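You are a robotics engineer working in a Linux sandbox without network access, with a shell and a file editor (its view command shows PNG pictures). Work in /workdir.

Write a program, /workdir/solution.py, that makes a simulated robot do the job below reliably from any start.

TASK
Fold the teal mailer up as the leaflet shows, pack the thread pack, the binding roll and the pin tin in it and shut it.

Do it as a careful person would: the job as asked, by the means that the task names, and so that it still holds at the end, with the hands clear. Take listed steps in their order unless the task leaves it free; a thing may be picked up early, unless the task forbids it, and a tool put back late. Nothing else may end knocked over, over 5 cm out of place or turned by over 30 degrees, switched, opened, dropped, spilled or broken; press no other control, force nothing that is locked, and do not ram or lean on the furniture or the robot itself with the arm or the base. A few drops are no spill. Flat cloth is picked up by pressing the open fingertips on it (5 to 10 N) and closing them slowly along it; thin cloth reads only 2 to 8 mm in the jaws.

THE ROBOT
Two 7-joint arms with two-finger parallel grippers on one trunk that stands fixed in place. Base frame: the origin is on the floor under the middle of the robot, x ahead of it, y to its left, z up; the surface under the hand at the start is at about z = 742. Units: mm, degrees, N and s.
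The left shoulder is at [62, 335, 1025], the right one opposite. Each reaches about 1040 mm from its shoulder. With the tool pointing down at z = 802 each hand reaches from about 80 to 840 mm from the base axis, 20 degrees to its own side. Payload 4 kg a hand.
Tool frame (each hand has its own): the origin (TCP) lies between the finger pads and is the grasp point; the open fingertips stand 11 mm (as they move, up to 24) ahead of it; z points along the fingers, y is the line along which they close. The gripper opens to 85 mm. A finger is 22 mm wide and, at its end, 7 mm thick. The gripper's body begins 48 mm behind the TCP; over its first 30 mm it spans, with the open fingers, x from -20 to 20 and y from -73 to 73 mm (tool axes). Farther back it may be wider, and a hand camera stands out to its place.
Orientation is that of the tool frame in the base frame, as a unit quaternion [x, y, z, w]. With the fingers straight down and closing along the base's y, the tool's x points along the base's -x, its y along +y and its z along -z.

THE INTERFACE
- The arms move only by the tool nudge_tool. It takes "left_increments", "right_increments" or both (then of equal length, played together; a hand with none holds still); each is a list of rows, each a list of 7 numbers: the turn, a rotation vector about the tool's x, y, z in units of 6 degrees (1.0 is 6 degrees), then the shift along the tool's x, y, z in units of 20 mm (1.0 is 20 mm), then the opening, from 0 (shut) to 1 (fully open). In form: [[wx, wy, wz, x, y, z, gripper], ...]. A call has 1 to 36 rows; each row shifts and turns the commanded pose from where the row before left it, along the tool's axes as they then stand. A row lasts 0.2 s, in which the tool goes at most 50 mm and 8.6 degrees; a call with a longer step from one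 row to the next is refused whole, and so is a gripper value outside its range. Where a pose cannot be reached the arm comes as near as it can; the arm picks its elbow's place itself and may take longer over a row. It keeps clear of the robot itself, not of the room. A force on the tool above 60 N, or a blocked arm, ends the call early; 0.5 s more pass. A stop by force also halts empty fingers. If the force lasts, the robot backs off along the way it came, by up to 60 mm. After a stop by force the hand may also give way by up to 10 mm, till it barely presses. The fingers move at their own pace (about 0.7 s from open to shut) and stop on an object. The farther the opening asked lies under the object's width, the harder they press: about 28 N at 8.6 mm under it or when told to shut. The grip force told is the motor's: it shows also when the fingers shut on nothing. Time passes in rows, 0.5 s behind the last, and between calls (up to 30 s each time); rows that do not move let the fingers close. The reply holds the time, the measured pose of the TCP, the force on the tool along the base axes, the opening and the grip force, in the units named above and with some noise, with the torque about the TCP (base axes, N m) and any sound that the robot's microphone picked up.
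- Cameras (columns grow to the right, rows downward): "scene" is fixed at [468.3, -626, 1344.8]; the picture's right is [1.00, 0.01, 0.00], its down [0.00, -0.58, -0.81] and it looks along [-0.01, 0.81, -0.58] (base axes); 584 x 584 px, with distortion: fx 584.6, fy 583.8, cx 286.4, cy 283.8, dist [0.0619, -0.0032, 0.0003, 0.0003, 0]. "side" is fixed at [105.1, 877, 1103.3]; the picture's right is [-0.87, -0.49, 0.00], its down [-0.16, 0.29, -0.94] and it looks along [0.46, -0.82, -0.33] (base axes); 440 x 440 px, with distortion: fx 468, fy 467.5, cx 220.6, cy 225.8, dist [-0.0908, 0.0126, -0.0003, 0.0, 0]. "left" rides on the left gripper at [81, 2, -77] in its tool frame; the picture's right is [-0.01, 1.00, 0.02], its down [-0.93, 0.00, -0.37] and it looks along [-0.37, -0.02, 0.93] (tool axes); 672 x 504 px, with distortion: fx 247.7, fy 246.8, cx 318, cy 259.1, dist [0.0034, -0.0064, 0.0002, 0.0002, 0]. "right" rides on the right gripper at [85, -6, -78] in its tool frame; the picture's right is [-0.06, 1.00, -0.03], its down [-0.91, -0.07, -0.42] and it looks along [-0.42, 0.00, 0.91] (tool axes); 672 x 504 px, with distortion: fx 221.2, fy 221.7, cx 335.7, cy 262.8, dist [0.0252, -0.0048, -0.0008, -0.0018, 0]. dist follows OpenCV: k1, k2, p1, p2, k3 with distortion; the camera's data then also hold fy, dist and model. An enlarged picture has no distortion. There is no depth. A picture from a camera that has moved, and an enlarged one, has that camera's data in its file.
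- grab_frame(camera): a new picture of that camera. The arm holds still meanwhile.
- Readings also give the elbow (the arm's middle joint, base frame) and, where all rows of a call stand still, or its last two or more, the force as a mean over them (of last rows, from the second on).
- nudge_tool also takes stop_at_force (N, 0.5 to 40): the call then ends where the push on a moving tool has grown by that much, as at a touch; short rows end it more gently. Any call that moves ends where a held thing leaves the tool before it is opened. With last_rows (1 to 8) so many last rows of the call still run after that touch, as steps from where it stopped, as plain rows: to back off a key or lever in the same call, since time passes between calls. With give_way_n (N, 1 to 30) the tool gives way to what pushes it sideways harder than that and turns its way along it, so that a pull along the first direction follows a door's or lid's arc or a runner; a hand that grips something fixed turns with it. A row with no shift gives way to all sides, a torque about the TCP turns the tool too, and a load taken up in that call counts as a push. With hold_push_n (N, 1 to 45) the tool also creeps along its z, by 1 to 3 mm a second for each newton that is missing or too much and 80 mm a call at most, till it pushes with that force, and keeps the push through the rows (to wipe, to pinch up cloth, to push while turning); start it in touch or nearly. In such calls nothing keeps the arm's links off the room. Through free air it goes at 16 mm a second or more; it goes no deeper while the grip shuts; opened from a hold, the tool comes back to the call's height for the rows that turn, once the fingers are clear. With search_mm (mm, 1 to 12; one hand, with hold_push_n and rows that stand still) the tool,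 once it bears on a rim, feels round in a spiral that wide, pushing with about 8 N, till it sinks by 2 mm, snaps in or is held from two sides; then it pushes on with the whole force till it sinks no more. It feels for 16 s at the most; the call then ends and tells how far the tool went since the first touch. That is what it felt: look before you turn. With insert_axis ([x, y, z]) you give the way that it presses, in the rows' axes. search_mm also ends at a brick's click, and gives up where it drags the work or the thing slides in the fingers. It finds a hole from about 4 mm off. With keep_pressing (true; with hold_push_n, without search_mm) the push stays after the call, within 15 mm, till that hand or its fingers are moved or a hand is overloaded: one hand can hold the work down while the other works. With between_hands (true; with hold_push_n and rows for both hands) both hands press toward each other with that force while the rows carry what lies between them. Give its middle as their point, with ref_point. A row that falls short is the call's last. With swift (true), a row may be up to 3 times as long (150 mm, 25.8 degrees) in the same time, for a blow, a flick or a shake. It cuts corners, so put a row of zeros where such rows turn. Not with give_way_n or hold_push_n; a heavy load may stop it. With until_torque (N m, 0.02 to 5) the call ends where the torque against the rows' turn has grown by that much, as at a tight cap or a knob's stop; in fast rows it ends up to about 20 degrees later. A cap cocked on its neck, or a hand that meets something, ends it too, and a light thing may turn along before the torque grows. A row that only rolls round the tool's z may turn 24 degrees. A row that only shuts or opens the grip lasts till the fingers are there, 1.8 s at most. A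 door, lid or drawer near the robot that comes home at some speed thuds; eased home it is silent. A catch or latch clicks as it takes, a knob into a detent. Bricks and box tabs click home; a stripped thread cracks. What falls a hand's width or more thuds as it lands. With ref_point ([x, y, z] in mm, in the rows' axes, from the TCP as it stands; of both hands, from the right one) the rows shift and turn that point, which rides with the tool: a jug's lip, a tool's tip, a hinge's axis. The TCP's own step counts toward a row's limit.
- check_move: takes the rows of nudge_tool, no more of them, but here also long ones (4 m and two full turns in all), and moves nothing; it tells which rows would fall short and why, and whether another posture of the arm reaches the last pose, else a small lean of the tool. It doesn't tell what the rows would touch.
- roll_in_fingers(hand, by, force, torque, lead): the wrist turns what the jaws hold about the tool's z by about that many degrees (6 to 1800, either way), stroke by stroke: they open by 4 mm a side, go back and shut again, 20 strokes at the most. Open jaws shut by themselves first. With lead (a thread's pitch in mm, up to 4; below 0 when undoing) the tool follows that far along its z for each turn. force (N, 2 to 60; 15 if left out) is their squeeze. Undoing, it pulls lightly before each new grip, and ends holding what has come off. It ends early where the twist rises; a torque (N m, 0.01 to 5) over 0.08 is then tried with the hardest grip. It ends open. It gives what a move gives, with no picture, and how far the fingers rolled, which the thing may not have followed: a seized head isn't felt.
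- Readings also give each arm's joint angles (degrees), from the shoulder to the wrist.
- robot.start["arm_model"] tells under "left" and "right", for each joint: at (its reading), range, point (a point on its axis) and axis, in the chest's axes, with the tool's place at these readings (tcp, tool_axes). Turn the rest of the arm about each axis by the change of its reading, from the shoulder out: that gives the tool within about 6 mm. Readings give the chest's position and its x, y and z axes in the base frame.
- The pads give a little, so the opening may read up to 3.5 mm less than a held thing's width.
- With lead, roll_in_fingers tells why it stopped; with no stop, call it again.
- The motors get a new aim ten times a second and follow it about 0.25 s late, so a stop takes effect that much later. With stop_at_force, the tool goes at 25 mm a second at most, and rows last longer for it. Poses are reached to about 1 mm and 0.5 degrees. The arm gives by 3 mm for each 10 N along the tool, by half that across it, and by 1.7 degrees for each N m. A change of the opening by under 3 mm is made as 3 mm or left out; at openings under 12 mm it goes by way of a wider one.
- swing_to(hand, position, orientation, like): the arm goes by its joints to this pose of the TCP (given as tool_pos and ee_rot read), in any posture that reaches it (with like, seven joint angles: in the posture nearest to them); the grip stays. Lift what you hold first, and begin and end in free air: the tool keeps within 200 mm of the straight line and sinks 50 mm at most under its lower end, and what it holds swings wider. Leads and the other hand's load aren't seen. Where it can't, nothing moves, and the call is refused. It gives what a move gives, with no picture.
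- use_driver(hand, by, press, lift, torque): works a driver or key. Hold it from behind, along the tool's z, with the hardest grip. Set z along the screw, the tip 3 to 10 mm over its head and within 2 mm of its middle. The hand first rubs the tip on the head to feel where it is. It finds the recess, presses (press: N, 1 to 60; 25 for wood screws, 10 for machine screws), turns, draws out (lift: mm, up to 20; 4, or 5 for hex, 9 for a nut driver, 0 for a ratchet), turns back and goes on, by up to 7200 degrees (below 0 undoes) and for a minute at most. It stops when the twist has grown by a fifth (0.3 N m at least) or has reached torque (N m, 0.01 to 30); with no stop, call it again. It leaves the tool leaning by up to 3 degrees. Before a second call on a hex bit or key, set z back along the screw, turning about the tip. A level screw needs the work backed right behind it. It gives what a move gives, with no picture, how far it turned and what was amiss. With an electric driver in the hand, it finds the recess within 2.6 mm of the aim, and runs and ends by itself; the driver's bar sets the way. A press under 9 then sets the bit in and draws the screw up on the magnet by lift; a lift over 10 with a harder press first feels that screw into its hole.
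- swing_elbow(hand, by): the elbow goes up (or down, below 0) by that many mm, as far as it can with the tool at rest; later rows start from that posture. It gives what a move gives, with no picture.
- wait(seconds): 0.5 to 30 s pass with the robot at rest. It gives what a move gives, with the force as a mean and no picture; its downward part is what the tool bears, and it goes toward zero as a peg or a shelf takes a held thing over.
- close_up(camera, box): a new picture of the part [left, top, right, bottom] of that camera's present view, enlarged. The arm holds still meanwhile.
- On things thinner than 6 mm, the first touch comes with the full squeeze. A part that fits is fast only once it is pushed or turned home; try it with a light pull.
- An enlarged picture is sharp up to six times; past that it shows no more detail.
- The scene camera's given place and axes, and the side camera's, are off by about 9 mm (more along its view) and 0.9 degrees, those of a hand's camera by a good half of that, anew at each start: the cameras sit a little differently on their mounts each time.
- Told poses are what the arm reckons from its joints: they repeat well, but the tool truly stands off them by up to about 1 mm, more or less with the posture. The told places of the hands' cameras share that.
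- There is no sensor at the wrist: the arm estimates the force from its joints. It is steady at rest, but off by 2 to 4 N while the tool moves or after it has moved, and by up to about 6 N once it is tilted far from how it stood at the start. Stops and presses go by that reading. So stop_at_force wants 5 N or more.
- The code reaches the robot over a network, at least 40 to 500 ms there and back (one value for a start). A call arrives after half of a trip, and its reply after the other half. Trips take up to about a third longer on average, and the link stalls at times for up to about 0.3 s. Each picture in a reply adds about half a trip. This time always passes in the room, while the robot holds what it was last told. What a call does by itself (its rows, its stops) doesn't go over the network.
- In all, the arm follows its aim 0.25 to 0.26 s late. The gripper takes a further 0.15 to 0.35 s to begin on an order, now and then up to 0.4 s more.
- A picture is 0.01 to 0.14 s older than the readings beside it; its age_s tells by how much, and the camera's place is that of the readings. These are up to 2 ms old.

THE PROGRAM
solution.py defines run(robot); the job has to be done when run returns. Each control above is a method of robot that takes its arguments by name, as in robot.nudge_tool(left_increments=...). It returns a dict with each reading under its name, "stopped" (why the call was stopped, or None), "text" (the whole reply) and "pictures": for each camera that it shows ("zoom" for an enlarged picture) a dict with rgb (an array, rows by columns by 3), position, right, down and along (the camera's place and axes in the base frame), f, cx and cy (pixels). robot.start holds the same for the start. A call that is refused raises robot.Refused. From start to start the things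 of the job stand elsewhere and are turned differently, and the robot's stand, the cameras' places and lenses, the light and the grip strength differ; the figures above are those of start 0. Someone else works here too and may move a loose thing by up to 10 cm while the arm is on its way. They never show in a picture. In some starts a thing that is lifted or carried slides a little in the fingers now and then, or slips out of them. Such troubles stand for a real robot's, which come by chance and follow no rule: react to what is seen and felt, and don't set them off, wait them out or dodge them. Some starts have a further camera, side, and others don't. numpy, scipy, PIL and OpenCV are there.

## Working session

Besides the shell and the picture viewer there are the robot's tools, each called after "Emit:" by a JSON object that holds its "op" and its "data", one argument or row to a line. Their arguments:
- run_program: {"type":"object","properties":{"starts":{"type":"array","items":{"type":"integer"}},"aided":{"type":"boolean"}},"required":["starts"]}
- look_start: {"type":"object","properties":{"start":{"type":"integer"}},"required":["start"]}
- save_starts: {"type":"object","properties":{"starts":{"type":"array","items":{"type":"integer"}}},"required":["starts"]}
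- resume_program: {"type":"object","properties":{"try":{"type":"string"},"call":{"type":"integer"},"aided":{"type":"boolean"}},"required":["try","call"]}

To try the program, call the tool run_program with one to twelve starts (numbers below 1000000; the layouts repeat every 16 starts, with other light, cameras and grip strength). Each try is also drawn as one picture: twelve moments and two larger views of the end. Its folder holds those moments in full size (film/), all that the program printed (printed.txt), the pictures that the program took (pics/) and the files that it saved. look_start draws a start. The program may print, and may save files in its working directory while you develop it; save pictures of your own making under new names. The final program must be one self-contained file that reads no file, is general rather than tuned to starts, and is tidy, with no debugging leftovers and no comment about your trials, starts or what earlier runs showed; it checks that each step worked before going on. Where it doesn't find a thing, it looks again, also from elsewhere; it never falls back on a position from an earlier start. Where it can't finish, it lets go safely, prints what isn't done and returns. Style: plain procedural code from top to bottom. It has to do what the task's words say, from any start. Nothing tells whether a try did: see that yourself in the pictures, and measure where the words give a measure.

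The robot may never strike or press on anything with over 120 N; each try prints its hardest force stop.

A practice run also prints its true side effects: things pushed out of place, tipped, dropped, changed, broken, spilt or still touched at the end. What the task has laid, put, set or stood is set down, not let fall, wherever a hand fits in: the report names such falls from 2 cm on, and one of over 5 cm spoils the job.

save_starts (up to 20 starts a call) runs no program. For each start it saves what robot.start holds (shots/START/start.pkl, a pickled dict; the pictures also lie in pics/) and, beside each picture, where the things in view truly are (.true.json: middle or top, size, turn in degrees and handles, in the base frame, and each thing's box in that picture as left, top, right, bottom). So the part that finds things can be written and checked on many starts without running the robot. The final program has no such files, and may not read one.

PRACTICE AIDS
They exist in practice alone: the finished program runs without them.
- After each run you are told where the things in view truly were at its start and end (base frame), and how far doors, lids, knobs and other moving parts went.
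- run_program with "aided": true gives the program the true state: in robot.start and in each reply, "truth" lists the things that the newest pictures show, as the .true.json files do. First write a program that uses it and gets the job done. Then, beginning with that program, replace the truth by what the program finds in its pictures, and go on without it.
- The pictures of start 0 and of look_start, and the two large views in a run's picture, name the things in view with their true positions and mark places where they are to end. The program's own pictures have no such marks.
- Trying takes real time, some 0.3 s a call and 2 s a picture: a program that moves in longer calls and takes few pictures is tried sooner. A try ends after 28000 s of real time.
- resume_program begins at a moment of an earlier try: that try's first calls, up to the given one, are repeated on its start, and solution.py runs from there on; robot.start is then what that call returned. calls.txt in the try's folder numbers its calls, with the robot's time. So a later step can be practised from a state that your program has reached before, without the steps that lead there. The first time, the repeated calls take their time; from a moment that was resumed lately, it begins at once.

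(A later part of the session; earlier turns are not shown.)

Emit:
{"op": "run_program", "data": {
  "starts": [67,74,81,92,109,127],
  "aided": true
}}

```text
start 67: the program ran to its end; ended at 552 s after 303 calls; force stops 0; side effects: none; picture: runs/036_start67/film.png
truly, at the start (base frame, mm): teal mailer middle [364.0, 142.0, 748.0], turned -98.0 degrees; thread pack middle [386.0, -296.0, 763.0], turned 17.0 degrees; teal mailer inside top [368.0, 141.0, 749.0], turned -98.0 degrees; binding roll middle [375.0, -198.0, 766.0], turned -148.0 degrees; pin tin middle [390.0, -376.0, 760.0], turned -9.0 degrees; order tray middle [396.0, -271.0, 752.0], turned 2.0 degrees; teal mailer back wall middle [452.0, 129.0, 748.0], turned to -0.0 degrees (shut 90.0, open 0.0); teal mailer lid middle [538.0, 117.0, 748.0], turned to -0.0 degrees (shut 90.0, open 0.0); teal mailer right back ear middle [434.0, 10.0, 748.0], turned to 0.0 degrees (shut 90.0, open 0.0); teal mailer right lid wing middle [524.0, 9.0, 748.0], turned to 0.0 degrees (shut 90.0, open 0.0); teal mailer right outer wall middle [346.0, 15.0, 748.0], turned to -0.0 degrees (shut 90.0, open 0.0); teal mailer left back ear middle [468.0, 249.0, 748.0], turned to 0.0 degrees (shut 90.0, open 0.0); teal mailer left lid wing middle [555.0, 225.0, 748.0], turned to 0.0 degrees (shut 90.0, open 0.0); teal mailer right wall top middle [342.0, -18.0, 748.0], turned to 0.0 degrees (shut 90.0, open 0.0); teal mailer left outer wall middle [382.0, 268.0, 748.0], turned to -0.0 degrees (shut 90.0, open 0.0); teal mailer tuck flap middle [621.0, 105.0, 748.0], turned to -0.0 degrees (shut 90.0, open 0.0)
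truly, at the end (base frame, mm): teal mailer middle [431.0, 229.0, 748.0], turned -73.0 degrees; thread pack middle [386.0, -296.0, 763.0], turned 17.0 degrees; teal mailer inside top [435.0, 231.0, 749.0], turned -73.0 degrees; binding roll middle [375.0, -198.0, 766.0], turned -148.0 degrees; pin tin middle [390.0, -376.0, 760.0], turned -9.0 degrees; teal mailer left lid wing middle [488.0, 360.0, 861.0], turned to 9.0 degrees (shut 90.0, open 0.0); teal mailer right wall top middle [471.0, 100.0, 798.0], turned to 36.2 degrees (shut 90.0, open 0.0); teal mailer right inner wall middle [463.0, 126.0, 812.0], turned to 69.7 degrees (shut 90.0, open 0.0); teal mailer left inner wall middle [375.0, 414.0, 750.0], turned to 1.1 degrees (shut 90.0, open 0.0); teal mailer right front ear middle [419.0, 125.0, 782.0], turned to 85.8 degrees (shut 90.0, open 0.0); teal mailer left wall top middle [384.0, 383.0, 749.0], turned to 1.0 degrees (shut 90.0, open 0.0); teal mailer left back ear middle [444.0, 334.0, 783.0], turned to 86.8 degrees (shut 90.0, open 0.0); teal mailer right lid wing middle [555.0, 153.0, 859.0], turned to -1.3 degrees (shut 90.0, open 0.0); teal mailer right outer wall middle [465.0, 118.0, 771.0], turned to 51.9 degrees (shut 90.0, open 0.0); teal mailer tuck flap middle [547.0, 265.0, 938.0], turned to 0.0 degrees (shut 90.0, open 0.0); teal mailer left outer wall middle [394.0, 352.0, 748.0], turned to 0.6 degrees (shut 90.0, open 0.0)
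truly, parts that move: teal mailer back wall turns from 90 (shut) to 0 (open) degrees: -0 at the start, -0.1 to 141.7 on the way, 72.2 at the end; teal mailer lid turns from 90 (shut) to 0 (open) degrees: -0 at the start, -1.1 to 7 on the way, -0.6 at the end; teal mailer right back ear turns from 90 (shut) to 0 (open) degrees: 0 at the start, -6.7 to 166.8 on the way, 87.1 at the end; teal mailer right lid wing turns from 90 (shut) to 0 (open) degrees: 0 at the start, -3 to 1.3 on the way, -1.3 at the end; teal mailer right outer wall turns from 90 (shut) to 0 (open) degrees: -0 at the start, -0 to 90.4 on the way, 51.9 at the end; teal mailer left back ear turns from 90 (shut) to 0 (open) degrees: 0 at the start, -6.7 to 168 on the way, 86.8 at the end; teal mailer left lid wing turns from 90 (shut) to 0 (open) degrees: 0 at the start, 0 to 10.9 on the way, 9 at the end; teal mailer right wall top turns from 90 (shut) to 0 (open) degrees: 0 at the start, -0.3 to 68.3 on the way, 36.2 at the end
Trying again: the tabs did not click
Trying again: the inner wall does not close up
Trying again: the inner wall does not close up
Trying again: the inner wall does not close up
Stopped: it did not hold after 4 tries. Not done: fold the right side, fold the left side, pack the thread pack, pack the pin tin, pack the binding roll, fold the right wing, fold the left wing, fold the tuck flap, shut the lid, press the lid home.

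start 74: the program ran to its end; ended at 172 s after 106 calls; force stops 0; side effects: none; picture: runs/036_start74/film.png
truly, at the start (base frame, mm): teal mailer middle [413.0, 226.0, 743.0], turned -99.0 degrees; thread pack middle [560.0, -183.0, 759.0], turned 26.0 degrees; teal mailer inside top [417.0, 226.0, 744.0], turned -99.0 degrees; binding roll middle [567.0, -251.0, 759.0], turned -147.0 degrees; pin tin middle [572.0, -58.0, 756.0], turned 1.0 degrees; order tray middle [566.0, -155.0, 747.0], turned -175.0 degrees; teal mailer back wall middle [501.0, 212.0, 743.0], turned to -0.0 degrees (shut 90.0, open 0.0); teal mailer right outer wall middle [393.0, 100.0, 743.0], turned to -0.0 degrees (shut 90.0, open 0.0); teal mailer front wall middle [326.0, 240.0, 743.0], turned to 0.0 degrees (shut 90.0, open 0.0); teal mailer right back ear middle [481.0, 93.0, 743.0], turned to 0.0 degrees (shut 90.0, open 0.0); teal mailer right wall top middle [388.0, 67.0, 743.0], turned to 0.0 degrees (shut 90.0, open 0.0); teal mailer right front ear middle [308.0, 120.0, 743.0], turned to -0.0 degrees (shut 90.0, open 0.0); teal mailer right inner wall middle [383.0, 35.0, 743.0], turned to 0.0 degrees (shut 90.0, open 0.0); teal mailer left outer wall middle [434.0, 353.0, 743.0], turned to -0.0 degrees (shut 90.0, open 0.0); teal mailer lid middle [587.0, 199.0, 743.0], turned to -0.0 degrees (shut 90.0, open 0.0); teal mailer left back ear middle [519.0, 332.0, 743.0], turned to 0.0 degrees (shut 90.0, open 0.0)
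truly, at the end (base frame, mm): teal mailer middle [413.0, 226.0, 743.0], turned -99.0 degrees; thread pack middle [560.0, -183.0, 759.0], turned 26.0 degrees; teal mailer inside top [417.0, 225.0, 744.0], turned -99.0 degrees; binding roll middle [567.0, -251.0, 759.0], turned -147.0 degrees; pin tin middle [572.0, -58.0, 756.0], turned 1.0 degrees; teal mailer right inner wall middle [383.0, 35.0, 743.0], turned to -0.0 degrees (shut 90.0, open 0.0); teal mailer left inner wall middle [444.0, 417.0, 743.0], turned to -0.0 degrees (shut 90.0, open 0.0); teal mailer right wall top middle [388.0, 67.0, 743.0], turned to -0.0 degrees (shut 90.0, open 0.0); teal mailer left wall top middle [439.0, 385.0, 743.0], turned to -0.0 degrees (shut 90.0, open 0.0); teal mailer right outer wall middle [393.0, 100.0, 743.0], turned to 0.0 degrees (shut 90.0, open 0.0); teal mailer left front ear middle [346.0, 359.0, 743.0], turned to 0.0 degrees (shut 90.0, open 0.0); teal mailer left outer wall middle [434.0, 352.0, 743.0], turned to 0.0 degrees (shut 90.0, open 0.0); teal mailer right back ear middle [480.0, 93.0, 743.0], turned to 0.0 degrees (shut 90.0, open 0.0); order tray middle [566.0, -155.0, 747.0], turned -175.0 degrees; teal mailer right front ear middle [308.0, 120.0, 743.0], turned to 0.0 degrees (shut 90.0, open 0.0); teal mailer left back ear middle [519.0, 332.0, 743.0], turned to 0.0 degrees (shut 90.0, open 0.0)
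truly, parts that move: teal mailer back wall turns from 90 (shut) to 0 (open) degrees: -0 at the start, -0 to -0 on the way, 0 at the end; teal mailer right outer wall turns from 90 (shut) to 0 (open) degrees: -0 at the start, -0 to -0 on the way, 0 at the end; teal mailer front wall turns from 90 (shut) to 0 (open) degrees: 0 at the start, 0 to 0 on the way, 0 at the end; teal mailer right back ear turns from 90 (shut) to 0 (open) degrees: 0 at the start, 0 to 0 on the way, 0 at the end; teal mailer right wall top turns from 90 (shut) to 0 (open) degrees: 0 at the start, 0 to 0 on the way, -0 at the end; teal mailer right front ear turns from 90 (shut) to 0 (open) degrees: -0 at the start, -0 to -0 on the way, 0 at the end; teal mailer right inner wall turns from 90 (shut) to 0 (open) degrees: 0 at the start, 0 to 0 on the way, -0 at the end; teal mailer left outer wall turns from 90 (shut) to 0 (open) degrees: -0 at the start, -0 to -0 on the way, 0 at the end
Stopped: it did not hold after 4 tries. Not done: lift the front wall, fold the front wall, lift the back wall, bring the mailer within reach, fold the back wall, bring the mailer to the work place, fold the left ears, fold the right ears, fold the right side, fold the left side, pack the thread pack, pack the pin tin, pack the binding roll, fold the right wing, fold the left wing, fold the tuck flap, shut the lid, press the lid home.

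start 81: the program ran to its end; ended at 191 s after 107 calls; force stops 0; side effects: none; picture: runs/036_start81/film.png
truly, at the start (base frame, mm): teal mailer middle [460.0, 225.0, 751.0], turned -78.0 degrees; thread pack middle [643.0, -171.0, 768.0], turned -175.0 degrees; teal mailer inside top [464.0, 225.0, 753.0], turned -78.0 degrees; binding roll middle [655.0, -231.0, 768.0], turned 104.0 degrees; pin tin middle [641.0, -81.0, 763.0], turned -148.0 degrees; teal mailer back wall middle [547.0, 242.0, 751.0], turned to -0.0 degrees (shut 90.0, open 0.0); teal mailer right back ear middle [570.0, 123.0, 751.0], turned to 0.0 degrees (shut 90.0, open 0.0); teal mailer right outer wall middle [485.0, 99.0, 751.0], turned to -0.0 degrees (shut 90.0, open 0.0); teal mailer front wall middle [373.0, 207.0, 751.0], turned to -0.0 degrees (shut 90.0, open 0.0); teal mailer right wall top middle [492.0, 67.0, 751.0], turned to 0.0 degrees (shut 90.0, open 0.0); teal mailer lid middle [632.0, 260.0, 751.0], turned to -0.0 degrees (shut 90.0, open 0.0); teal mailer right front ear middle [399.0, 89.0, 751.0], turned to -0.0 degrees (shut 90.0, open 0.0); teal mailer left back ear middle [521.0, 361.0, 751.0], turned to 0.0 degrees (shut 90.0, open 0.0); teal mailer right lid wing middle [655.0, 153.0, 751.0], turned to 0.0 degrees (shut 90.0, open 0.0); teal mailer left outer wall middle [434.0, 350.0, 751.0], turned to -0.0 degrees (shut 90.0, open 0.0); teal mailer right inner wall middle [498.0, 35.0, 751.0], turned to 0.0 degrees (shut 90.0, open 0.0)
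truly, at the end (base frame, mm): teal mailer middle [473.0, 225.0, 751.0], turned -78.0 degrees; thread pack middle [643.0, -171.0, 768.0], turned -175.0 degrees; teal mailer inside top [477.0, 226.0, 753.0], turned -78.0 degrees; binding roll middle [655.0, -231.0, 768.0], turned 104.0 degrees; pin tin middle [641.0, -81.0, 763.0], turned -148.0 degrees; teal mailer left inner wall middle [431.0, 414.0, 751.0], turned to -0.0 degrees (shut 90.0, open 0.0); teal mailer right inner wall middle [515.0, 37.0, 752.0], turned to -0.0 degrees (shut 90.0, open 0.0); teal mailer left wall top middle [438.0, 382.0, 751.0], turned to -0.0 degrees (shut 90.0, open 0.0); teal mailer right wall top middle [508.0, 68.0, 752.0], turned to -0.0 degrees (shut 90.0, open 0.0); teal mailer right front ear middle [414.0, 88.0, 752.0], turned to 0.2 degrees (shut 90.0, open 0.0); teal mailer left outer wall middle [445.0, 350.0, 751.0], turned to 0.0 degrees (shut 90.0, open 0.0); teal mailer right outer wall middle [501.0, 100.0, 751.0], turned to 0.2 degrees (shut 90.0, open 0.0); teal mailer left back ear middle [532.0, 362.0, 751.0], turned to 0.0 degrees (shut 90.0, open 0.0); teal mailer left front ear middle [362.0, 325.0, 751.0], turned to 0.0 degrees (shut 90.0, open 0.0); order tray middle [647.0, -162.0, 756.0], turned -167.0 degrees; teal mailer left lid wing middle [622.0, 369.0, 751.0], turned to 0.0 degrees (shut 90.0, open 0.0)
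truly, parts that move: teal mailer back wall turns from 90 (shut) to 0 (open) degrees: -0 at the start, -0 to 0.2 on the way, -0 at the end; teal mailer right back ear turns from 90 (shut) to 0 (open) degrees: 0 at the start, 0 to 0 on the way, 0 at the end; teal mailer right outer wall turns from 90 (shut) to 0 (open) degrees: -0 at the start, -0 to 0.2 on the way, 0.2 at the end; teal mailer front wall turns from 90 (shut) to 0 (open) degrees: -0 at the start, -0 to 3.6 on the way, 0 at the end; teal mailer right wall top turns from 90 (shut) to 0 (open) degrees: 0 at the start, 0 to 0 on the way, -0 at the end; teal mailer lid turns from 90 (shut) to 0 (open) degrees: -0 at the start, -0 to 0.1 on the way, 0.1 at the end; teal mailer right front ear turns from 90 (shut) to 0 (open) degrees: -0 at the start, -0 to 0.3 on the way, 0.2 at the end; teal mailer left back ear turns from 90 (shut) to 0 (open) degrees: 0 at the start, 0 to 0 on the way, 0 at the end
Stopped: it did not hold after 4 tries. Not done: lift the front wall, fold the front wall, lift the back wall, bring the mailer within reach, fold the back wall, bring the mailer to the work place, fold the left ears, fold the right ears, fold the right side, fold the left side, pack the thread pack, pack the pin tin, pack the binding roll, fold the right wing, fold the left wing, fold the tuck flap, shut the lid, press the lid home.

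start 92: the program ran to its end; ended at 609 s after 353 calls; force stops 0; side effects: none; picture: runs/036_start92/film.png
truly, at the start (base frame, mm): teal mailer middle [370.0, 194.0, 748.0], turned -83.0 degrees; thread pack middle [542.0, -142.0, 764.0], turned 8.0 degrees; teal mailer inside top [374.0, 194.0, 749.0], turned -83.0 degrees; binding roll middle [564.0, -206.0, 764.0], turned 162.0 degrees; pin tin middle [548.0, -74.0, 759.0], turned 48.0 degrees; teal mailer back wall middle [458.0, 204.0, 748.0], turned to -0.0 degrees (shut 90.0, open 0.0); teal mailer left back ear middle [443.0, 324.0, 748.0], turned to 0.0 degrees (shut 90.0, open 0.0); teal mailer lid middle [544.0, 214.0, 748.0], turned to -0.0 degrees (shut 90.0, open 0.0); teal mailer left lid wing middle [533.0, 322.0, 748.0], turned to 0.0 degrees (shut 90.0, open 0.0); order tray middle [557.0, -144.0, 752.0], turned -179.0 degrees; teal mailer left outer wall middle [355.0, 321.0, 748.0], turned to -0.0 degrees (shut 90.0, open 0.0); teal mailer tuck flap middle [627.0, 224.0, 748.0], turned to -0.0 degrees (shut 90.0, open 0.0); teal mailer left wall top middle [352.0, 354.0, 748.0], turned to 0.0 degrees (shut 90.0, open 0.0); teal mailer right lid wing middle [558.0, 106.0, 748.0], turned to 0.0 degrees (shut 90.0, open 0.0); teal mailer right back ear middle [471.0, 84.0, 748.0], turned to 0.0 degrees (shut 90.0, open 0.0); teal mailer left inner wall middle [348.0, 386.0, 748.0], turned to 0.0 degrees (shut 90.0, open 0.0)
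truly, at the end (base frame, mm): teal mailer middle [429.0, 267.0, 748.0], turned -82.0 degrees; thread pack middle [542.0, -142.0, 764.0], turned 8.0 degrees; teal mailer inside top [433.0, 268.0, 749.0], turned -82.0 degrees; binding roll middle [564.0, -206.0, 764.0], turned 162.0 degrees; pin tin middle [548.0, -74.0, 759.0], turned 48.0 degrees; teal mailer left lid wing middle [512.0, 388.0, 859.0], turned to 9.0 degrees (shut 90.0, open 0.0); teal mailer right wall top middle [447.0, 134.0, 798.0], turned to 39.5 degrees (shut 90.0, open 0.0); teal mailer right inner wall middle [443.0, 161.0, 809.0], turned to 72.8 degrees (shut 90.0, open 0.0); teal mailer left inner wall middle [404.0, 459.0, 749.0], turned to 0.1 degrees (shut 90.0, open 0.0); teal mailer right lid wing middle [544.0, 173.0, 858.0], turned to 1.0 degrees (shut 90.0, open 0.0); teal mailer left wall top middle [408.0, 427.0, 749.0], turned to 0.6 degrees (shut 90.0, open 0.0); teal mailer right front ear middle [402.0, 168.0, 782.0], turned to 89.5 degrees (shut 90.0, open 0.0); teal mailer right outer wall middle [445.0, 152.0, 771.0], turned to 51.8 degrees (shut 90.0, open 0.0); teal mailer left back ear middle [461.0, 369.0, 784.0], turned to 86.8 degrees (shut 90.0, open 0.0); teal mailer left front ear middle [376.0, 357.0, 782.0], turned to 87.3 degrees (shut 90.0, open 0.0); teal mailer left outer wall middle [412.0, 394.0, 748.0], turned to 0.5 degrees (shut 90.0, open 0.0)
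truly, parts that move: teal mailer back wall turns from 90 (shut) to 0 (open) degrees: -0 at the start, -0 to 142.1 on the way, 69 at the end; teal mailer left back ear turns from 90 (shut) to 0 (open) degrees: 0 at the start, -7.3 to 167.2 on the way, 86.8 at the end; teal mailer lid turns from 90 (shut) to 0 (open) degrees: -0 at the start, -1 to 7.1 on the way, -0.3 at the end; teal mailer left lid wing turns from 90 (shut) to 0 (open) degrees: 0 at the start, 0 to 11.1 on the way, 9 at the end; teal mailer left outer wall turns from 90 (shut) to 0 (open) degrees: -0 at the start, -0 to 11.5 on the way, 0.5 at the end; teal mailer tuck flap turns from 90 (shut) to 0 (open) degrees: -0 at the start, -0 to -0 on the way, -0 at the end; teal mailer left wall top turns from 90 (shut) to 0 (open) degrees: 0 at the start, 0 to 0.9 on the way, 0.6 at the end; teal mailer right lid wing turns from 90 (shut) to 0 (open) degrees: 0 at the start, 0 to 1.1 on the way, 1 at the end
Trying again: the tabs did not click
Trying again: the tabs did not click
Trying again: the tabs did not click
Trying again: the tabs did not click
Stopped: it did not hold after 4 tries. Not done: fold the right side, fold the left side, pack the thread pack, pack the pin tin, pack the binding roll, fold the right wing, fold the left wing, fold the tuck flap, shut the lid, press the lid home.

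start 109: the program ran to its end; ended at 735 s after 439 calls; force stops 0; side effects: none; picture: runs/036_start109/film.png
truly, at the start (base frame, mm): teal mailer middle [420.0, 277.0, 751.0], turned -85.0 degrees; thread pack middle [429.0, -182.0, 768.0], turned 173.0 degrees; teal mailer inside top [424.0, 277.0, 752.0], turned -85.0 degrees; binding roll middle [412.0, -84.0, 769.0], turned 24.0 degrees; pin tin middle [415.0, -257.0, 764.0], turned -63.0 degrees; order tray middle [419.0, -176.0, 756.0], turned 4.0 degrees; teal mailer right outer wall middle [432.0, 149.0, 751.0], turned to -0.0 degrees (shut 90.0, open 0.0); teal mailer right wall top middle [435.0, 117.0, 751.0], turned to 0.0 degrees (shut 90.0, open 0.0); teal mailer right front ear middle [345.0, 148.0, 751.0], turned to -0.0 degrees (shut 90.0, open 0.0); teal mailer right inner wall middle [439.0, 84.0, 751.0], turned to 0.0 degrees (shut 90.0, open 0.0); teal mailer right back ear middle [519.0, 164.0, 751.0], turned to 0.0 degrees (shut 90.0, open 0.0); teal mailer front wall middle [332.0, 268.0, 751.0], turned to 0.0 degrees (shut 90.0, open 0.0); teal mailer back wall middle [509.0, 285.0, 751.0], turned to -0.0 degrees (shut 90.0, open 0.0); teal mailer right lid wing middle [606.0, 185.0, 751.0], turned to 0.0 degrees (shut 90.0, open 0.0); teal mailer lid middle [595.0, 293.0, 751.0], turned to -0.0 degrees (shut 90.0, open 0.0); teal mailer left outer wall middle [408.0, 404.0, 751.0], turned to -0.0 degrees (shut 90.0, open 0.0)
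truly, at the end (base frame, mm): teal mailer middle [429.0, 277.0, 751.0], turned -77.0 degrees; thread pack middle [421.0, 332.0, 767.0], turned -167.0 degrees; teal mailer inside top [433.0, 278.0, 752.0], turned -77.0 degrees; binding roll middle [421.0, 272.0, 768.0], turned -9.0 degrees; pin tin middle [444.0, 222.0, 763.0], turned 13.0 degrees; teal mailer left wall top middle [407.0, 370.0, 810.0], turned to 83.3 degrees (shut 90.0, open 0.0); teal mailer right wall top middle [451.0, 184.0, 811.0], turned to 77.9 degrees (shut 90.0, open 0.0); teal mailer right front ear middle [418.0, 177.0, 780.0], turned to 89.5 degrees (shut 90.0, open 0.0); teal mailer left outer wall middle [407.0, 373.0, 781.0], turned to 89.6 degrees (shut 90.0, open 0.0); teal mailer left back ear middle [439.0, 377.0, 779.0], turned to 89.5 degrees (shut 90.0, open 0.0); teal mailer left inner wall middle [408.0, 366.0, 782.0], turned to 96.0 degrees (shut 90.0, open 0.0); teal mailer right outer wall middle [451.0, 181.0, 781.0], turned to 89.7 degrees (shut 90.0, open 0.0); teal mailer left lid wing middle [410.0, 361.0, 786.0], turned to 91.6 degrees (shut 90.0, open 0.0); teal mailer right inner wall middle [450.0, 188.0, 782.0], turned to 101.3 degrees (shut 90.0, open 0.0); teal mailer right lid wing middle [449.0, 193.0, 786.0], turned to 90.3 degrees (shut 90.0, open 0.0); teal mailer left front ear middle [375.0, 362.0, 780.0], turned to 89.5 degrees (shut 90.0, open 0.0)
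truly, parts that move: teal mailer right outer wall turns from 90 (shut) to 0 (open) degrees: -0 at the start, -0 to 90.5 on the way, 89.7 at the end; teal mailer right wall top turns from 90 (shut) to 0 (open) degrees: 0 at the start, -0.2 to 79.5 on the way, 77.9 at the end; teal mailer right front ear turns from 90 (shut) to 0 (open) degrees: -0 at the start, -6.2 to 169.7 on the way, 89.5 at the end; teal mailer right inner wall turns from 90 (shut) to 0 (open) degrees: 0 at the start, 0 to 110.3 on the way, 101.3 at the end; teal mailer right back ear turns from 90 (shut) to 0 (open) degrees: 0 at the start, -7 to 167 on the way, 89.5 at the end; teal mailer front wall turns from 90 (shut) to 0 (open) degrees: 0 at the start, 0 to 141.4 on the way, 89.3 at the end; teal mailer back wall turns from 90 (shut) to 0 (open) degrees: -0 at the start, -0.1 to 141.8 on the way, 90.9 at the end; teal mailer right lid wing turns from 90 (shut) to 0 (open) degrees: 0 at the start, 0 to 166.2 on the way, 90.3 at the end
The mailer is folded, packed and shut.

start 127: the program ran to its end; ended at 595 s after 353 calls; force stops 0; side effects: none; picture: runs/036_start127/film.png
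truly, at the start (base frame, mm): teal mailer middle [457.0, 170.0, 744.0], turned -66.0 degrees; thread pack middle [405.0, -175.0, 761.0], turned -93.0 degrees; teal mailer inside top [460.0, 172.0, 746.0], turned -66.0 degrees; binding roll middle [396.0, -93.0, 762.0], turned 36.0 degrees; pin tin middle [373.0, -267.0, 756.0], turned 144.0 degrees; teal mailer left back ear middle [486.0, 317.0, 744.0], turned to 0.0 degrees (shut 90.0, open 0.0); teal mailer back wall middle [538.0, 207.0, 744.0], turned to -0.0 degrees (shut 90.0, open 0.0); teal mailer left outer wall middle [404.0, 287.0, 744.0], turned to -0.0 degrees (shut 90.0, open 0.0); teal mailer left wall top middle [391.0, 317.0, 744.0], turned to 0.0 degrees (shut 90.0, open 0.0); teal mailer left lid wing middle [573.0, 342.0, 744.0], turned to 0.0 degrees (shut 90.0, open 0.0); teal mailer lid middle [617.0, 243.0, 744.0], turned to -0.0 degrees (shut 90.0, open 0.0); order tray middle [392.0, -186.0, 748.0], turned 3.0 degrees; teal mailer left inner wall middle [377.0, 346.0, 744.0], turned to 0.0 degrees (shut 90.0, open 0.0); teal mailer left front ear middle [328.0, 245.0, 744.0], turned to -0.0 degrees (shut 90.0, open 0.0); teal mailer front wall middle [376.0, 134.0, 744.0], turned to 0.0 degrees (shut 90.0, open 0.0); teal mailer right back ear middle [586.0, 96.0, 744.0], turned to 0.0 degrees (shut 90.0, open 0.0)
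truly, at the end (base frame, mm): teal mailer middle [434.0, 269.0, 744.0], turned -80.0 degrees; thread pack middle [405.0, -175.0, 761.0], turned -93.0 degrees; teal mailer inside top [438.0, 270.0, 746.0], turned -80.0 degrees; binding roll middle [396.0, -93.0, 762.0], turned 36.0 degrees; pin tin middle [373.0, -267.0, 756.0], turned 144.0 degrees; teal mailer left lid wing middle [508.0, 392.0, 856.0], turned to 8.9 degrees (shut 90.0, open 0.0); teal mailer right wall top middle [457.0, 136.0, 794.0], turned to 40.5 degrees (shut 90.0, open 0.0); teal mailer right inner wall middle [452.0, 164.0, 805.0], turned to 72.0 degrees (shut 90.0, open 0.0); teal mailer left inner wall middle [400.0, 459.0, 745.0], turned to 0.1 degrees (shut 90.0, open 0.0); teal mailer right lid wing middle [549.0, 179.0, 855.0], turned to 1.1 degrees (shut 90.0, open 0.0); teal mailer left wall top middle [405.0, 427.0, 745.0], turned to 0.3 degrees (shut 90.0, open 0.0); teal mailer right front ear middle [411.0, 167.0, 778.0], turned to 86.8 degrees (shut 90.0, open 0.0); teal mailer left back ear middle [460.0, 372.0, 779.0], turned to 84.7 degrees (shut 90.0, open 0.0); teal mailer right outer wall middle [454.0, 154.0, 768.0], turned to 51.8 degrees (shut 90.0, open 0.0); teal mailer left front ear middle [377.0, 356.0, 778.0], turned to 87.3 degrees (shut 90.0, open 0.0); teal mailer left outer wall middle [411.0, 395.0, 744.0], turned to 0.5 degrees (shut 90.0, open 0.0)
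truly, parts that move: teal mailer left back ear turns from 90 (shut) to 0 (open) degrees: 0 at the start, -6.7 to 164.8 on the way, 84.7 at the end; teal mailer back wall turns from 90 (shut) to 0 (open) degrees: -0 at the start, -0 to 141.7 on the way, 70.7 at the end; teal mailer left outer wall turns from 90 (shut) to 0 (open) degrees: -0 at the start, -0 to 11.2 on the way, 0.5 at the end; teal mailer left wall top turns from 90 (shut) to 0 (open) degrees: 0 at the start, 0 to 0.4 on the way, 0.3 at the end; teal mailer left lid wing turns from 90 (shut) to 0 (open) degrees: 0 at the start, 0 to 11.5 on the way, 8.9 at the end; teal mailer lid turns from 90 (shut) to 0 (open) degrees: -0 at the start, -0.5 to 7 on the way, -0.3 at the end; teal mailer left inner wall turns from 90 (shut) to 0 (open) degrees: 0 at the start, 0 to 0.1 on the way, 0.1 at the end; teal mailer left front ear turns from 90 (shut) to 0 (open) degrees: -0 at the start, -5.2 to 170.3 on the way, 87.3 at the end
Trying again: the tabs did not click
Trying again: the tabs did not click
Trying again: the tabs did not click
Trying again: the tabs did not click
Stopped: it did not hold after 4 tries. Not done: fold the right side, fold the left side, pack the thread pack, pack the pin tin, pack the binding roll, fold the right wing, fold the left wing, fold the tuck flap, shut the lid, press the lid home.
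```

```bash
cd /workdir && ls && ls runs | tail -20 && cat src/a_head.py src/b0_model.py
```

```text
__pycache__
cam.py
dev_truth.py
drun
dry.py
e1.py
ed.py
kin.py
last
lg
lib.py
loc
loc2
mk
pics
rect.py
runs
shots
sim.py
solution.py
src
src_035
st.py
st_old.py
start0
states
tr.py
x1.py
030_start8
031_start19
031_start29
031_start32
031_start46
031_start53
031_start56
032_start19
033_start19
034_start19
035_start27
035_start38
035_start53
035_start62
036_start109
036_start127
036_start67
036_start74
036_start81
036_start92
"""Fold the teal mailer, pack the binding roll, the pin tin and the thread pack in it, and shut it.

Lengths are in mm, angles in degrees. Places on the mailer are given in its own frame:
the origin is on the table under the middle of its floor, u runs toward the lid,
v to the left and z up. A waypoint is (TCP, rotation, opening) in the base frame.
"""
import re
from contextlib import suppress
from functools import partial
from types import SimpleNamespace

import cv2
import numpy as np
from scipy.optimize import least_squares
from scipy.spatial.transform import Rotation

U, V, Z = np.eye(3)
HANDS = ('left', 'right')
SIDE = {'left': 1, 'right': -1}
OTHER = {'left': 'right', 'right': 'left'}
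SHOULDER = {'left': np.array([62, 335, 1025.0]), 'right': np.array([62, -335, 1025.0])}
POSTURE = {'left': [-82, 55, -78, 83, 2, 90, 98], 'right': [-51, 41, -83, 112, -14, 39, 77]}
ELBOW_HEIGHT = {'left': 1160, 'right': 1240}
HALF = 1.35  # half the thickness of the board
TRIES = 4

job = SimpleNamespace()  # the robot, its last readings and the poses it was last told
box = SimpleNamespace()  # the mailer as last seen: origin, yaw and the angle of each crease


class Trouble(Exception):
    """A step cannot go on as planned."""


def vec(*values):
    return np.array(values, float)


def cos(degrees):
    return np.cos(np.radians(degrees))


def sin(degrees):
    return np.sin(np.radians(degrees))


def unit(vectors):
    return vectors / (np.linalg.norm(vectors, axis=-1, keepdims=True) + 1e-12)


def about(axis, degrees):
    return Rotation.from_rotvec(axis * np.radians(degrees))


def bearing(direction):
    return np.degrees(np.arctan2(direction[1], direction[0]))


def to_base(points):
    return box.origin + about(Z, box.yaw).apply(points)


def to_box(points):
    return about(Z, -box.yaw).apply(points - box.origin)


# ---------------------------------------------------------------- moving the hands

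def note(reply):
    """Keep the readings of a reply and count the clicks that it heard."""
    job.readings.update(reply)
    job.clicks += sum(line.count('click') for line in reply['text'].splitlines() if 'heard' in line)
    return reply


def measured(hand):
    return (vec(*job.readings[hand + '_tool_pos']), Rotation.from_quat(job.readings[hand + '_ee_rot']),
            job.told[hand][2])


def push_on(hand):
    """The upward force on a hand."""
    return job.readings[hand + '_contact_force'][2]


def tips_ahead(width):
    """How far the fingertips stand ahead of the TCP at this opening."""
    return np.sqrt(57.5 ** 2 - (width / 2 - 5.5) ** 2) - 33


def pointing(along, camera_side):
    z = unit(along)
    x = unit(camera_side - z * (z @ camera_side))
    return Rotation.from_matrix(np.c_[x, np.cross(z, x), z])


def attitude(hand, back, out, spin):
    """A hand that leans toward the lid by `back` and to its own side by `out`.

    Its camera faces the lid at spin 0, the other hand at spin 90 and the front at spin 180.
    """
    up = unit(vec(np.tan(np.radians(back)), SIDE[hand] * np.tan(np.radians(out)), 1))
    lean = about(unit(np.cross(Z, up)), np.degrees(np.arccos(min(1, up[2]))))
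    return lean * about(Z, -SIDE[hand] * spin) * about(U, 180)


def tips_at(point, turn, width=0, pad=None):
    """The waypoint with the fingertips' middle at a point of the mailer's frame.

    With `pad`, the tip of the pad that lies in that direction is put there instead.
    """
    offset = vec(0, 0 if pad is None else np.sign(turn.apply(V) @ pad) * width / 2, tips_ahead(width))
    return to_base(vec(*point) - turn.apply(offset)), about(Z, box.yaw) * turn, width


def finger_extent(turn, direction):
    """How far the shut fingertips reach from their middle in a direction."""
    return np.abs(turn.inv().apply(direction)) @ vec(11, 7, 0)


def shifted(waypoint, by=(0, 0, 0), width=None):
    tcp, turn, old_width = waypoint
    return tcp + about(Z, box.yaw).apply(vec(*by)), turn, old_width if width is None else width


def swung(waypoint, pivot, axis, degrees):
    """A waypoint turned about a line of the mailer's frame."""
    turn, centre = about(about(Z, box.yaw).apply(axis), degrees), to_base(vec(*pivot))
    return centre + turn.apply(waypoint[0] - centre), turn * waypoint[1], waypoint[2]


def strain(hand, waypoints):
    """By how much the wrist would come too near to the shoulder, too far from it or too far across."""
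    wrists = np.array([tcp - turn.apply(310 * Z) for tcp, turn, _ in waypoints])
    spans = np.linalg.norm(wrists - SHOULDER[hand], axis=1)
    return max(0, 275 - spans.min(), spans.max() - 710, np.max(-SIDE[hand] * wrists[:, 1]) - 175)


def easiest(hand, options, path_of):
    """The first of the options whose path strains the arm least."""
    return min(options, key=lambda option: strain(hand, path_of(option)))


def lean_to_reach(hand, point):
    return easiest(hand, range(0, 31, 3), lambda out: [tips_at(point, attitude(hand, 0, out, 0))])


def row_between(a, b):
    turn = np.degrees((a[1].inv() * b[1]).as_rotvec()) / 6
    shift = a[1].inv().apply(b[0] - a[0]) / 20
    return [float(x) for x in (*turn, *shift, np.clip(b[2] / 85, 0, 1))]


def between(a, b, share):
    turn = Rotation.from_rotvec((a[1].inv() * b[1]).as_rotvec() * share)
    return a[0] + (b[0] - a[0]) * share, a[1] * turn, a[2] + (b[2] - a[2]) * share


def apart(a, b):
    return np.linalg.norm(a[0] - b[0]), np.degrees((a[1].inv() * b[1]).magnitude())


def move(step=35, **paths):
    """Take one hand or both through their waypoints, by at most `step` mm a row."""
    goals = [{**job.told, **dict(zip(paths, poses))} for poses in zip(*paths.values())]
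    hands, hitches = list(paths), 0
    while goals:
        rows = [dict(job.told)]
        for goal in goals:
            last = rows[-1]
            count = int(np.ceil(max(1, np.max([apart(last[hand], goal[hand]) for hand in HANDS] / vec(step, 8)))))
            rows += [{hand: between(last[hand], goal[hand], (k + 1) / count) for hand in HANDS} for k in range(count)]
        rows, goals = rows[:37], rows[37:]
        reply = note(job.robot.nudge_tool(**{
            hand + '_increments': [row_between(a[hand], b[hand]) for a, b in zip(rows, rows[1:])] for hand in hands}))
        job.told.update(rows[-1])
        if reply['stopped'] or 'out of reach' in reply['text']:
            hands = HANDS if reply['stopped'] else hands  # a stop also slackens the hand that holds the work
            job.told.update({hand: measured(hand) for hand in hands})
            gaps = [max(sum(apart(job.told[hand], row[hand])) for hand in paths) for row in rows]
            hitches += 1
            # Card that springs out from between the pads ends a call, but does no harm.
            short = np.array(re.findall(r'short by ([\d.]+) mm and ([\d.]+)', reply['text']), float)
            harmless = 'left the tool' in reply['text'] or (not reply['stopped'] and (short < 4.5).all())
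            if not harmless or hitches > 5:
                raise Trouble(reply['stopped'] or 'a hand could not reach')
            if reply['stopped']:
                goals = rows[int(np.argmin(gaps)):] + goals


def travel(**paths):
    """Move through free air, and make sure that the hands stand where they were sent."""
    for _ in range(3):
        move(**paths)
        paths = {hand: path[-1:] for hand, path in paths.items()
                 if (apart(measured(hand), path[-1]) > vec(2, 1)).any()}
        if not paths:
            return
        job.told.update({hand: measured(hand) for hand in paths})


def set_jaws(hand, width):
    move(**{hand: [shifted(job.told[hand], width=width)] * 3})


def feel_toward(hand, waypoint, force):
    """Go slowly to a waypoint, or till the hand meets something; tells how far short it stopped."""
    count = int(np.clip(apart(job.told[hand], waypoint)[0] / 5, 1, 36))
    poses = [between(job.told[hand], waypoint, k / count) for k in range(count + 1)]
    rows = [row_between(a, b) for a, b in zip(poses, poses[1:])]
    reply = note(job.robot.nudge_tool(stop_at_force=force, **{hand + '_increments': rows}))
    job.told[hand] = measured(hand) if reply['stopped'] else waypoint
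    return apart(job.told[hand], waypoint)[0]


def lookout(hand, away=230, height=170, out=52, spin=90):
    """A waypoint, clear of the mailer, from which a hand's camera sees all of it."""
    place = vec(max(box.origin[0] - 20, 400), box.origin[1] + SIDE[hand] * away, box.origin[2] + height)
    return place, attitude(hand, 0, out, spin), 85


def set_elbow(hand, height):
    by = height - job.readings[hand + '_elbow'][2]
    if abs(by) > 15:
        with suppress(job.robot.Refused):
            note(job.robot.swing_elbow(hand=hand, by=float(by)))


def clear_hands():
    """Bring both hands to their lookouts, with the elbows out, which leaves the wrists room to turn."""
    travel(**{hand: [lookout(hand)] for hand in HANDS})
    for hand in HANDS:
        set_elbow(hand, ELBOW_HEIGHT[hand])


def take_posture():
    """Swing both arms, high over the table, into a posture with the elbows out and the wrists unwound."""
    waiting = list(HANDS)
    for away in (260, 300, 360):
        for hand in tuple(waiting):
            tcp, turn, _ = lookout(hand, away, 310)
            with suppress(job.robot.Refused):
                reply = note(job.robot.swing_to(hand=hand, position=tcp.tolist(),
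                                                orientation=turn.as_quat().tolist(), like=POSTURE[hand]))
                job.told[hand] = measured(hand)
                if not reply['stopped']:
                    waiting.remove(hand)
    clear_hands()


def let_go():
    """Set down what is carried, open the hands and draw them back and up."""
    if job.carrying:
        feel_toward('right', shifted(job.told['right'], -110 * Z), 6)
        job.carrying = False
    for hand in (OTHER[job.holder], job.holder):
        job.told[hand] = tcp, turn, width = measured(hand)
        back = tcp - turn.apply(70 * Z), turn, min(85, width + 20)
        for path in ([(tcp, *back[1:])] * 3, [back], [shifted(back, max(0, 250 - to_box(back[0])[2]) * Z)]):
            with suppress(Trouble):
                move(**{hand: path})


# ---------------------------------------------------------------- what the things look like

def arc(u, v, radius, start, end, count=5):
    return [(u + radius * cos(a), v + radius * sin(a)) for a in np.linspace(start, end, count)]


def mirrored(half):
    return half + [(u, -v) for u, v in half[::-1]]


def blank_panels():
    """The blank's panels: the panel each hangs on, a point and the axis of its crease, and its flat outline."""
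    panels = {
        'floor': (None, (0, 0), Z, mirrored([(-59, 98), (59, 98)])),
        'front': ('floor', (-59, 0), V, mirrored(arc(-118.5, 0, 11, 15, 90, 3) + [(-118.5, 95), (-59, 95)])),
        'back': ('floor', (59, 0), -V, mirrored([(59, 95), (118, 95)])),
        'lid': ('back', (118, 0), -V, mirrored([(118, 87), (232.5, 87)])),
        'tuck': ('lid', (232.5, 0), -V, mirrored([(232.5, 83)] + arc(263.5, 61, 22, 90, 0))),
    }
    ear = [(61.5, 94.6), (61.5, 147), (65, 150), (100, 150), (114, 125), (115.5, 94.6)]
    wing = [(120.5, 87), (122, 95), (128, 106), (140, 119), (160, 133), (185, 140), (208, 138), (225.5, 87)]
    for hand, side in SIDE.items():
        for name, parent, outline in (
                ('front ear', 'front', [(-u, v) for u, v in ear[::-1]]),
                ('back ear', 'back', ear),
                ('outer', 'floor', [(-59, 98), (-60.3, 106), (-60.3, 157), (60.3, 157), (60.3, 106), (59, 98)]),
                ('top', hand + ' outer', [(-56, 157), (-56, 163.8), (56, 163.8), (56, 157)]),
                ('inner', hand + ' top', [(-56, 163.8), (-53.5, 221), (53.5, 221), (56, 163.8)]),
                ('wing', 'lid', wing)):
            panels[f'{hand} {name}'] = (parent, (0, side * outline[0][1]), side * U,
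                                        [(u, side * v) for u, v in outline[::side]])
    return panels


PANELS = blank_panels()
CREASES = list(PANELS)[1:]

# Per thing: its usual size, the side of the box that it goes to, and how far the hand that holds it leans.
THINGS = {
    'thread pack': SimpleNamespace(size=vec(85, 42, 28), side=1, lean=6),
    'pin tin': SimpleNamespace(size=vec(62, 40, 20), side=-1, lean=6),
    'binding roll': SimpleNamespace(size=vec(50, 50, 30), side=0, lean=0),
}


def thing_corners(name, thing):
    if name == 'binding roll':
        rim = np.array(arc(0, 0, thing.size[1] / 2, 0, 345, 24))
    else:
        rim = np.array(mirrored([(-1, 1), (1, 1)])) * thing.size[:2] / 2
    return thing.middle + about(Z, thing.yaw).apply([(*point, up * thing.size[2] / 2) for point in rim for up in (1, -1)])
```

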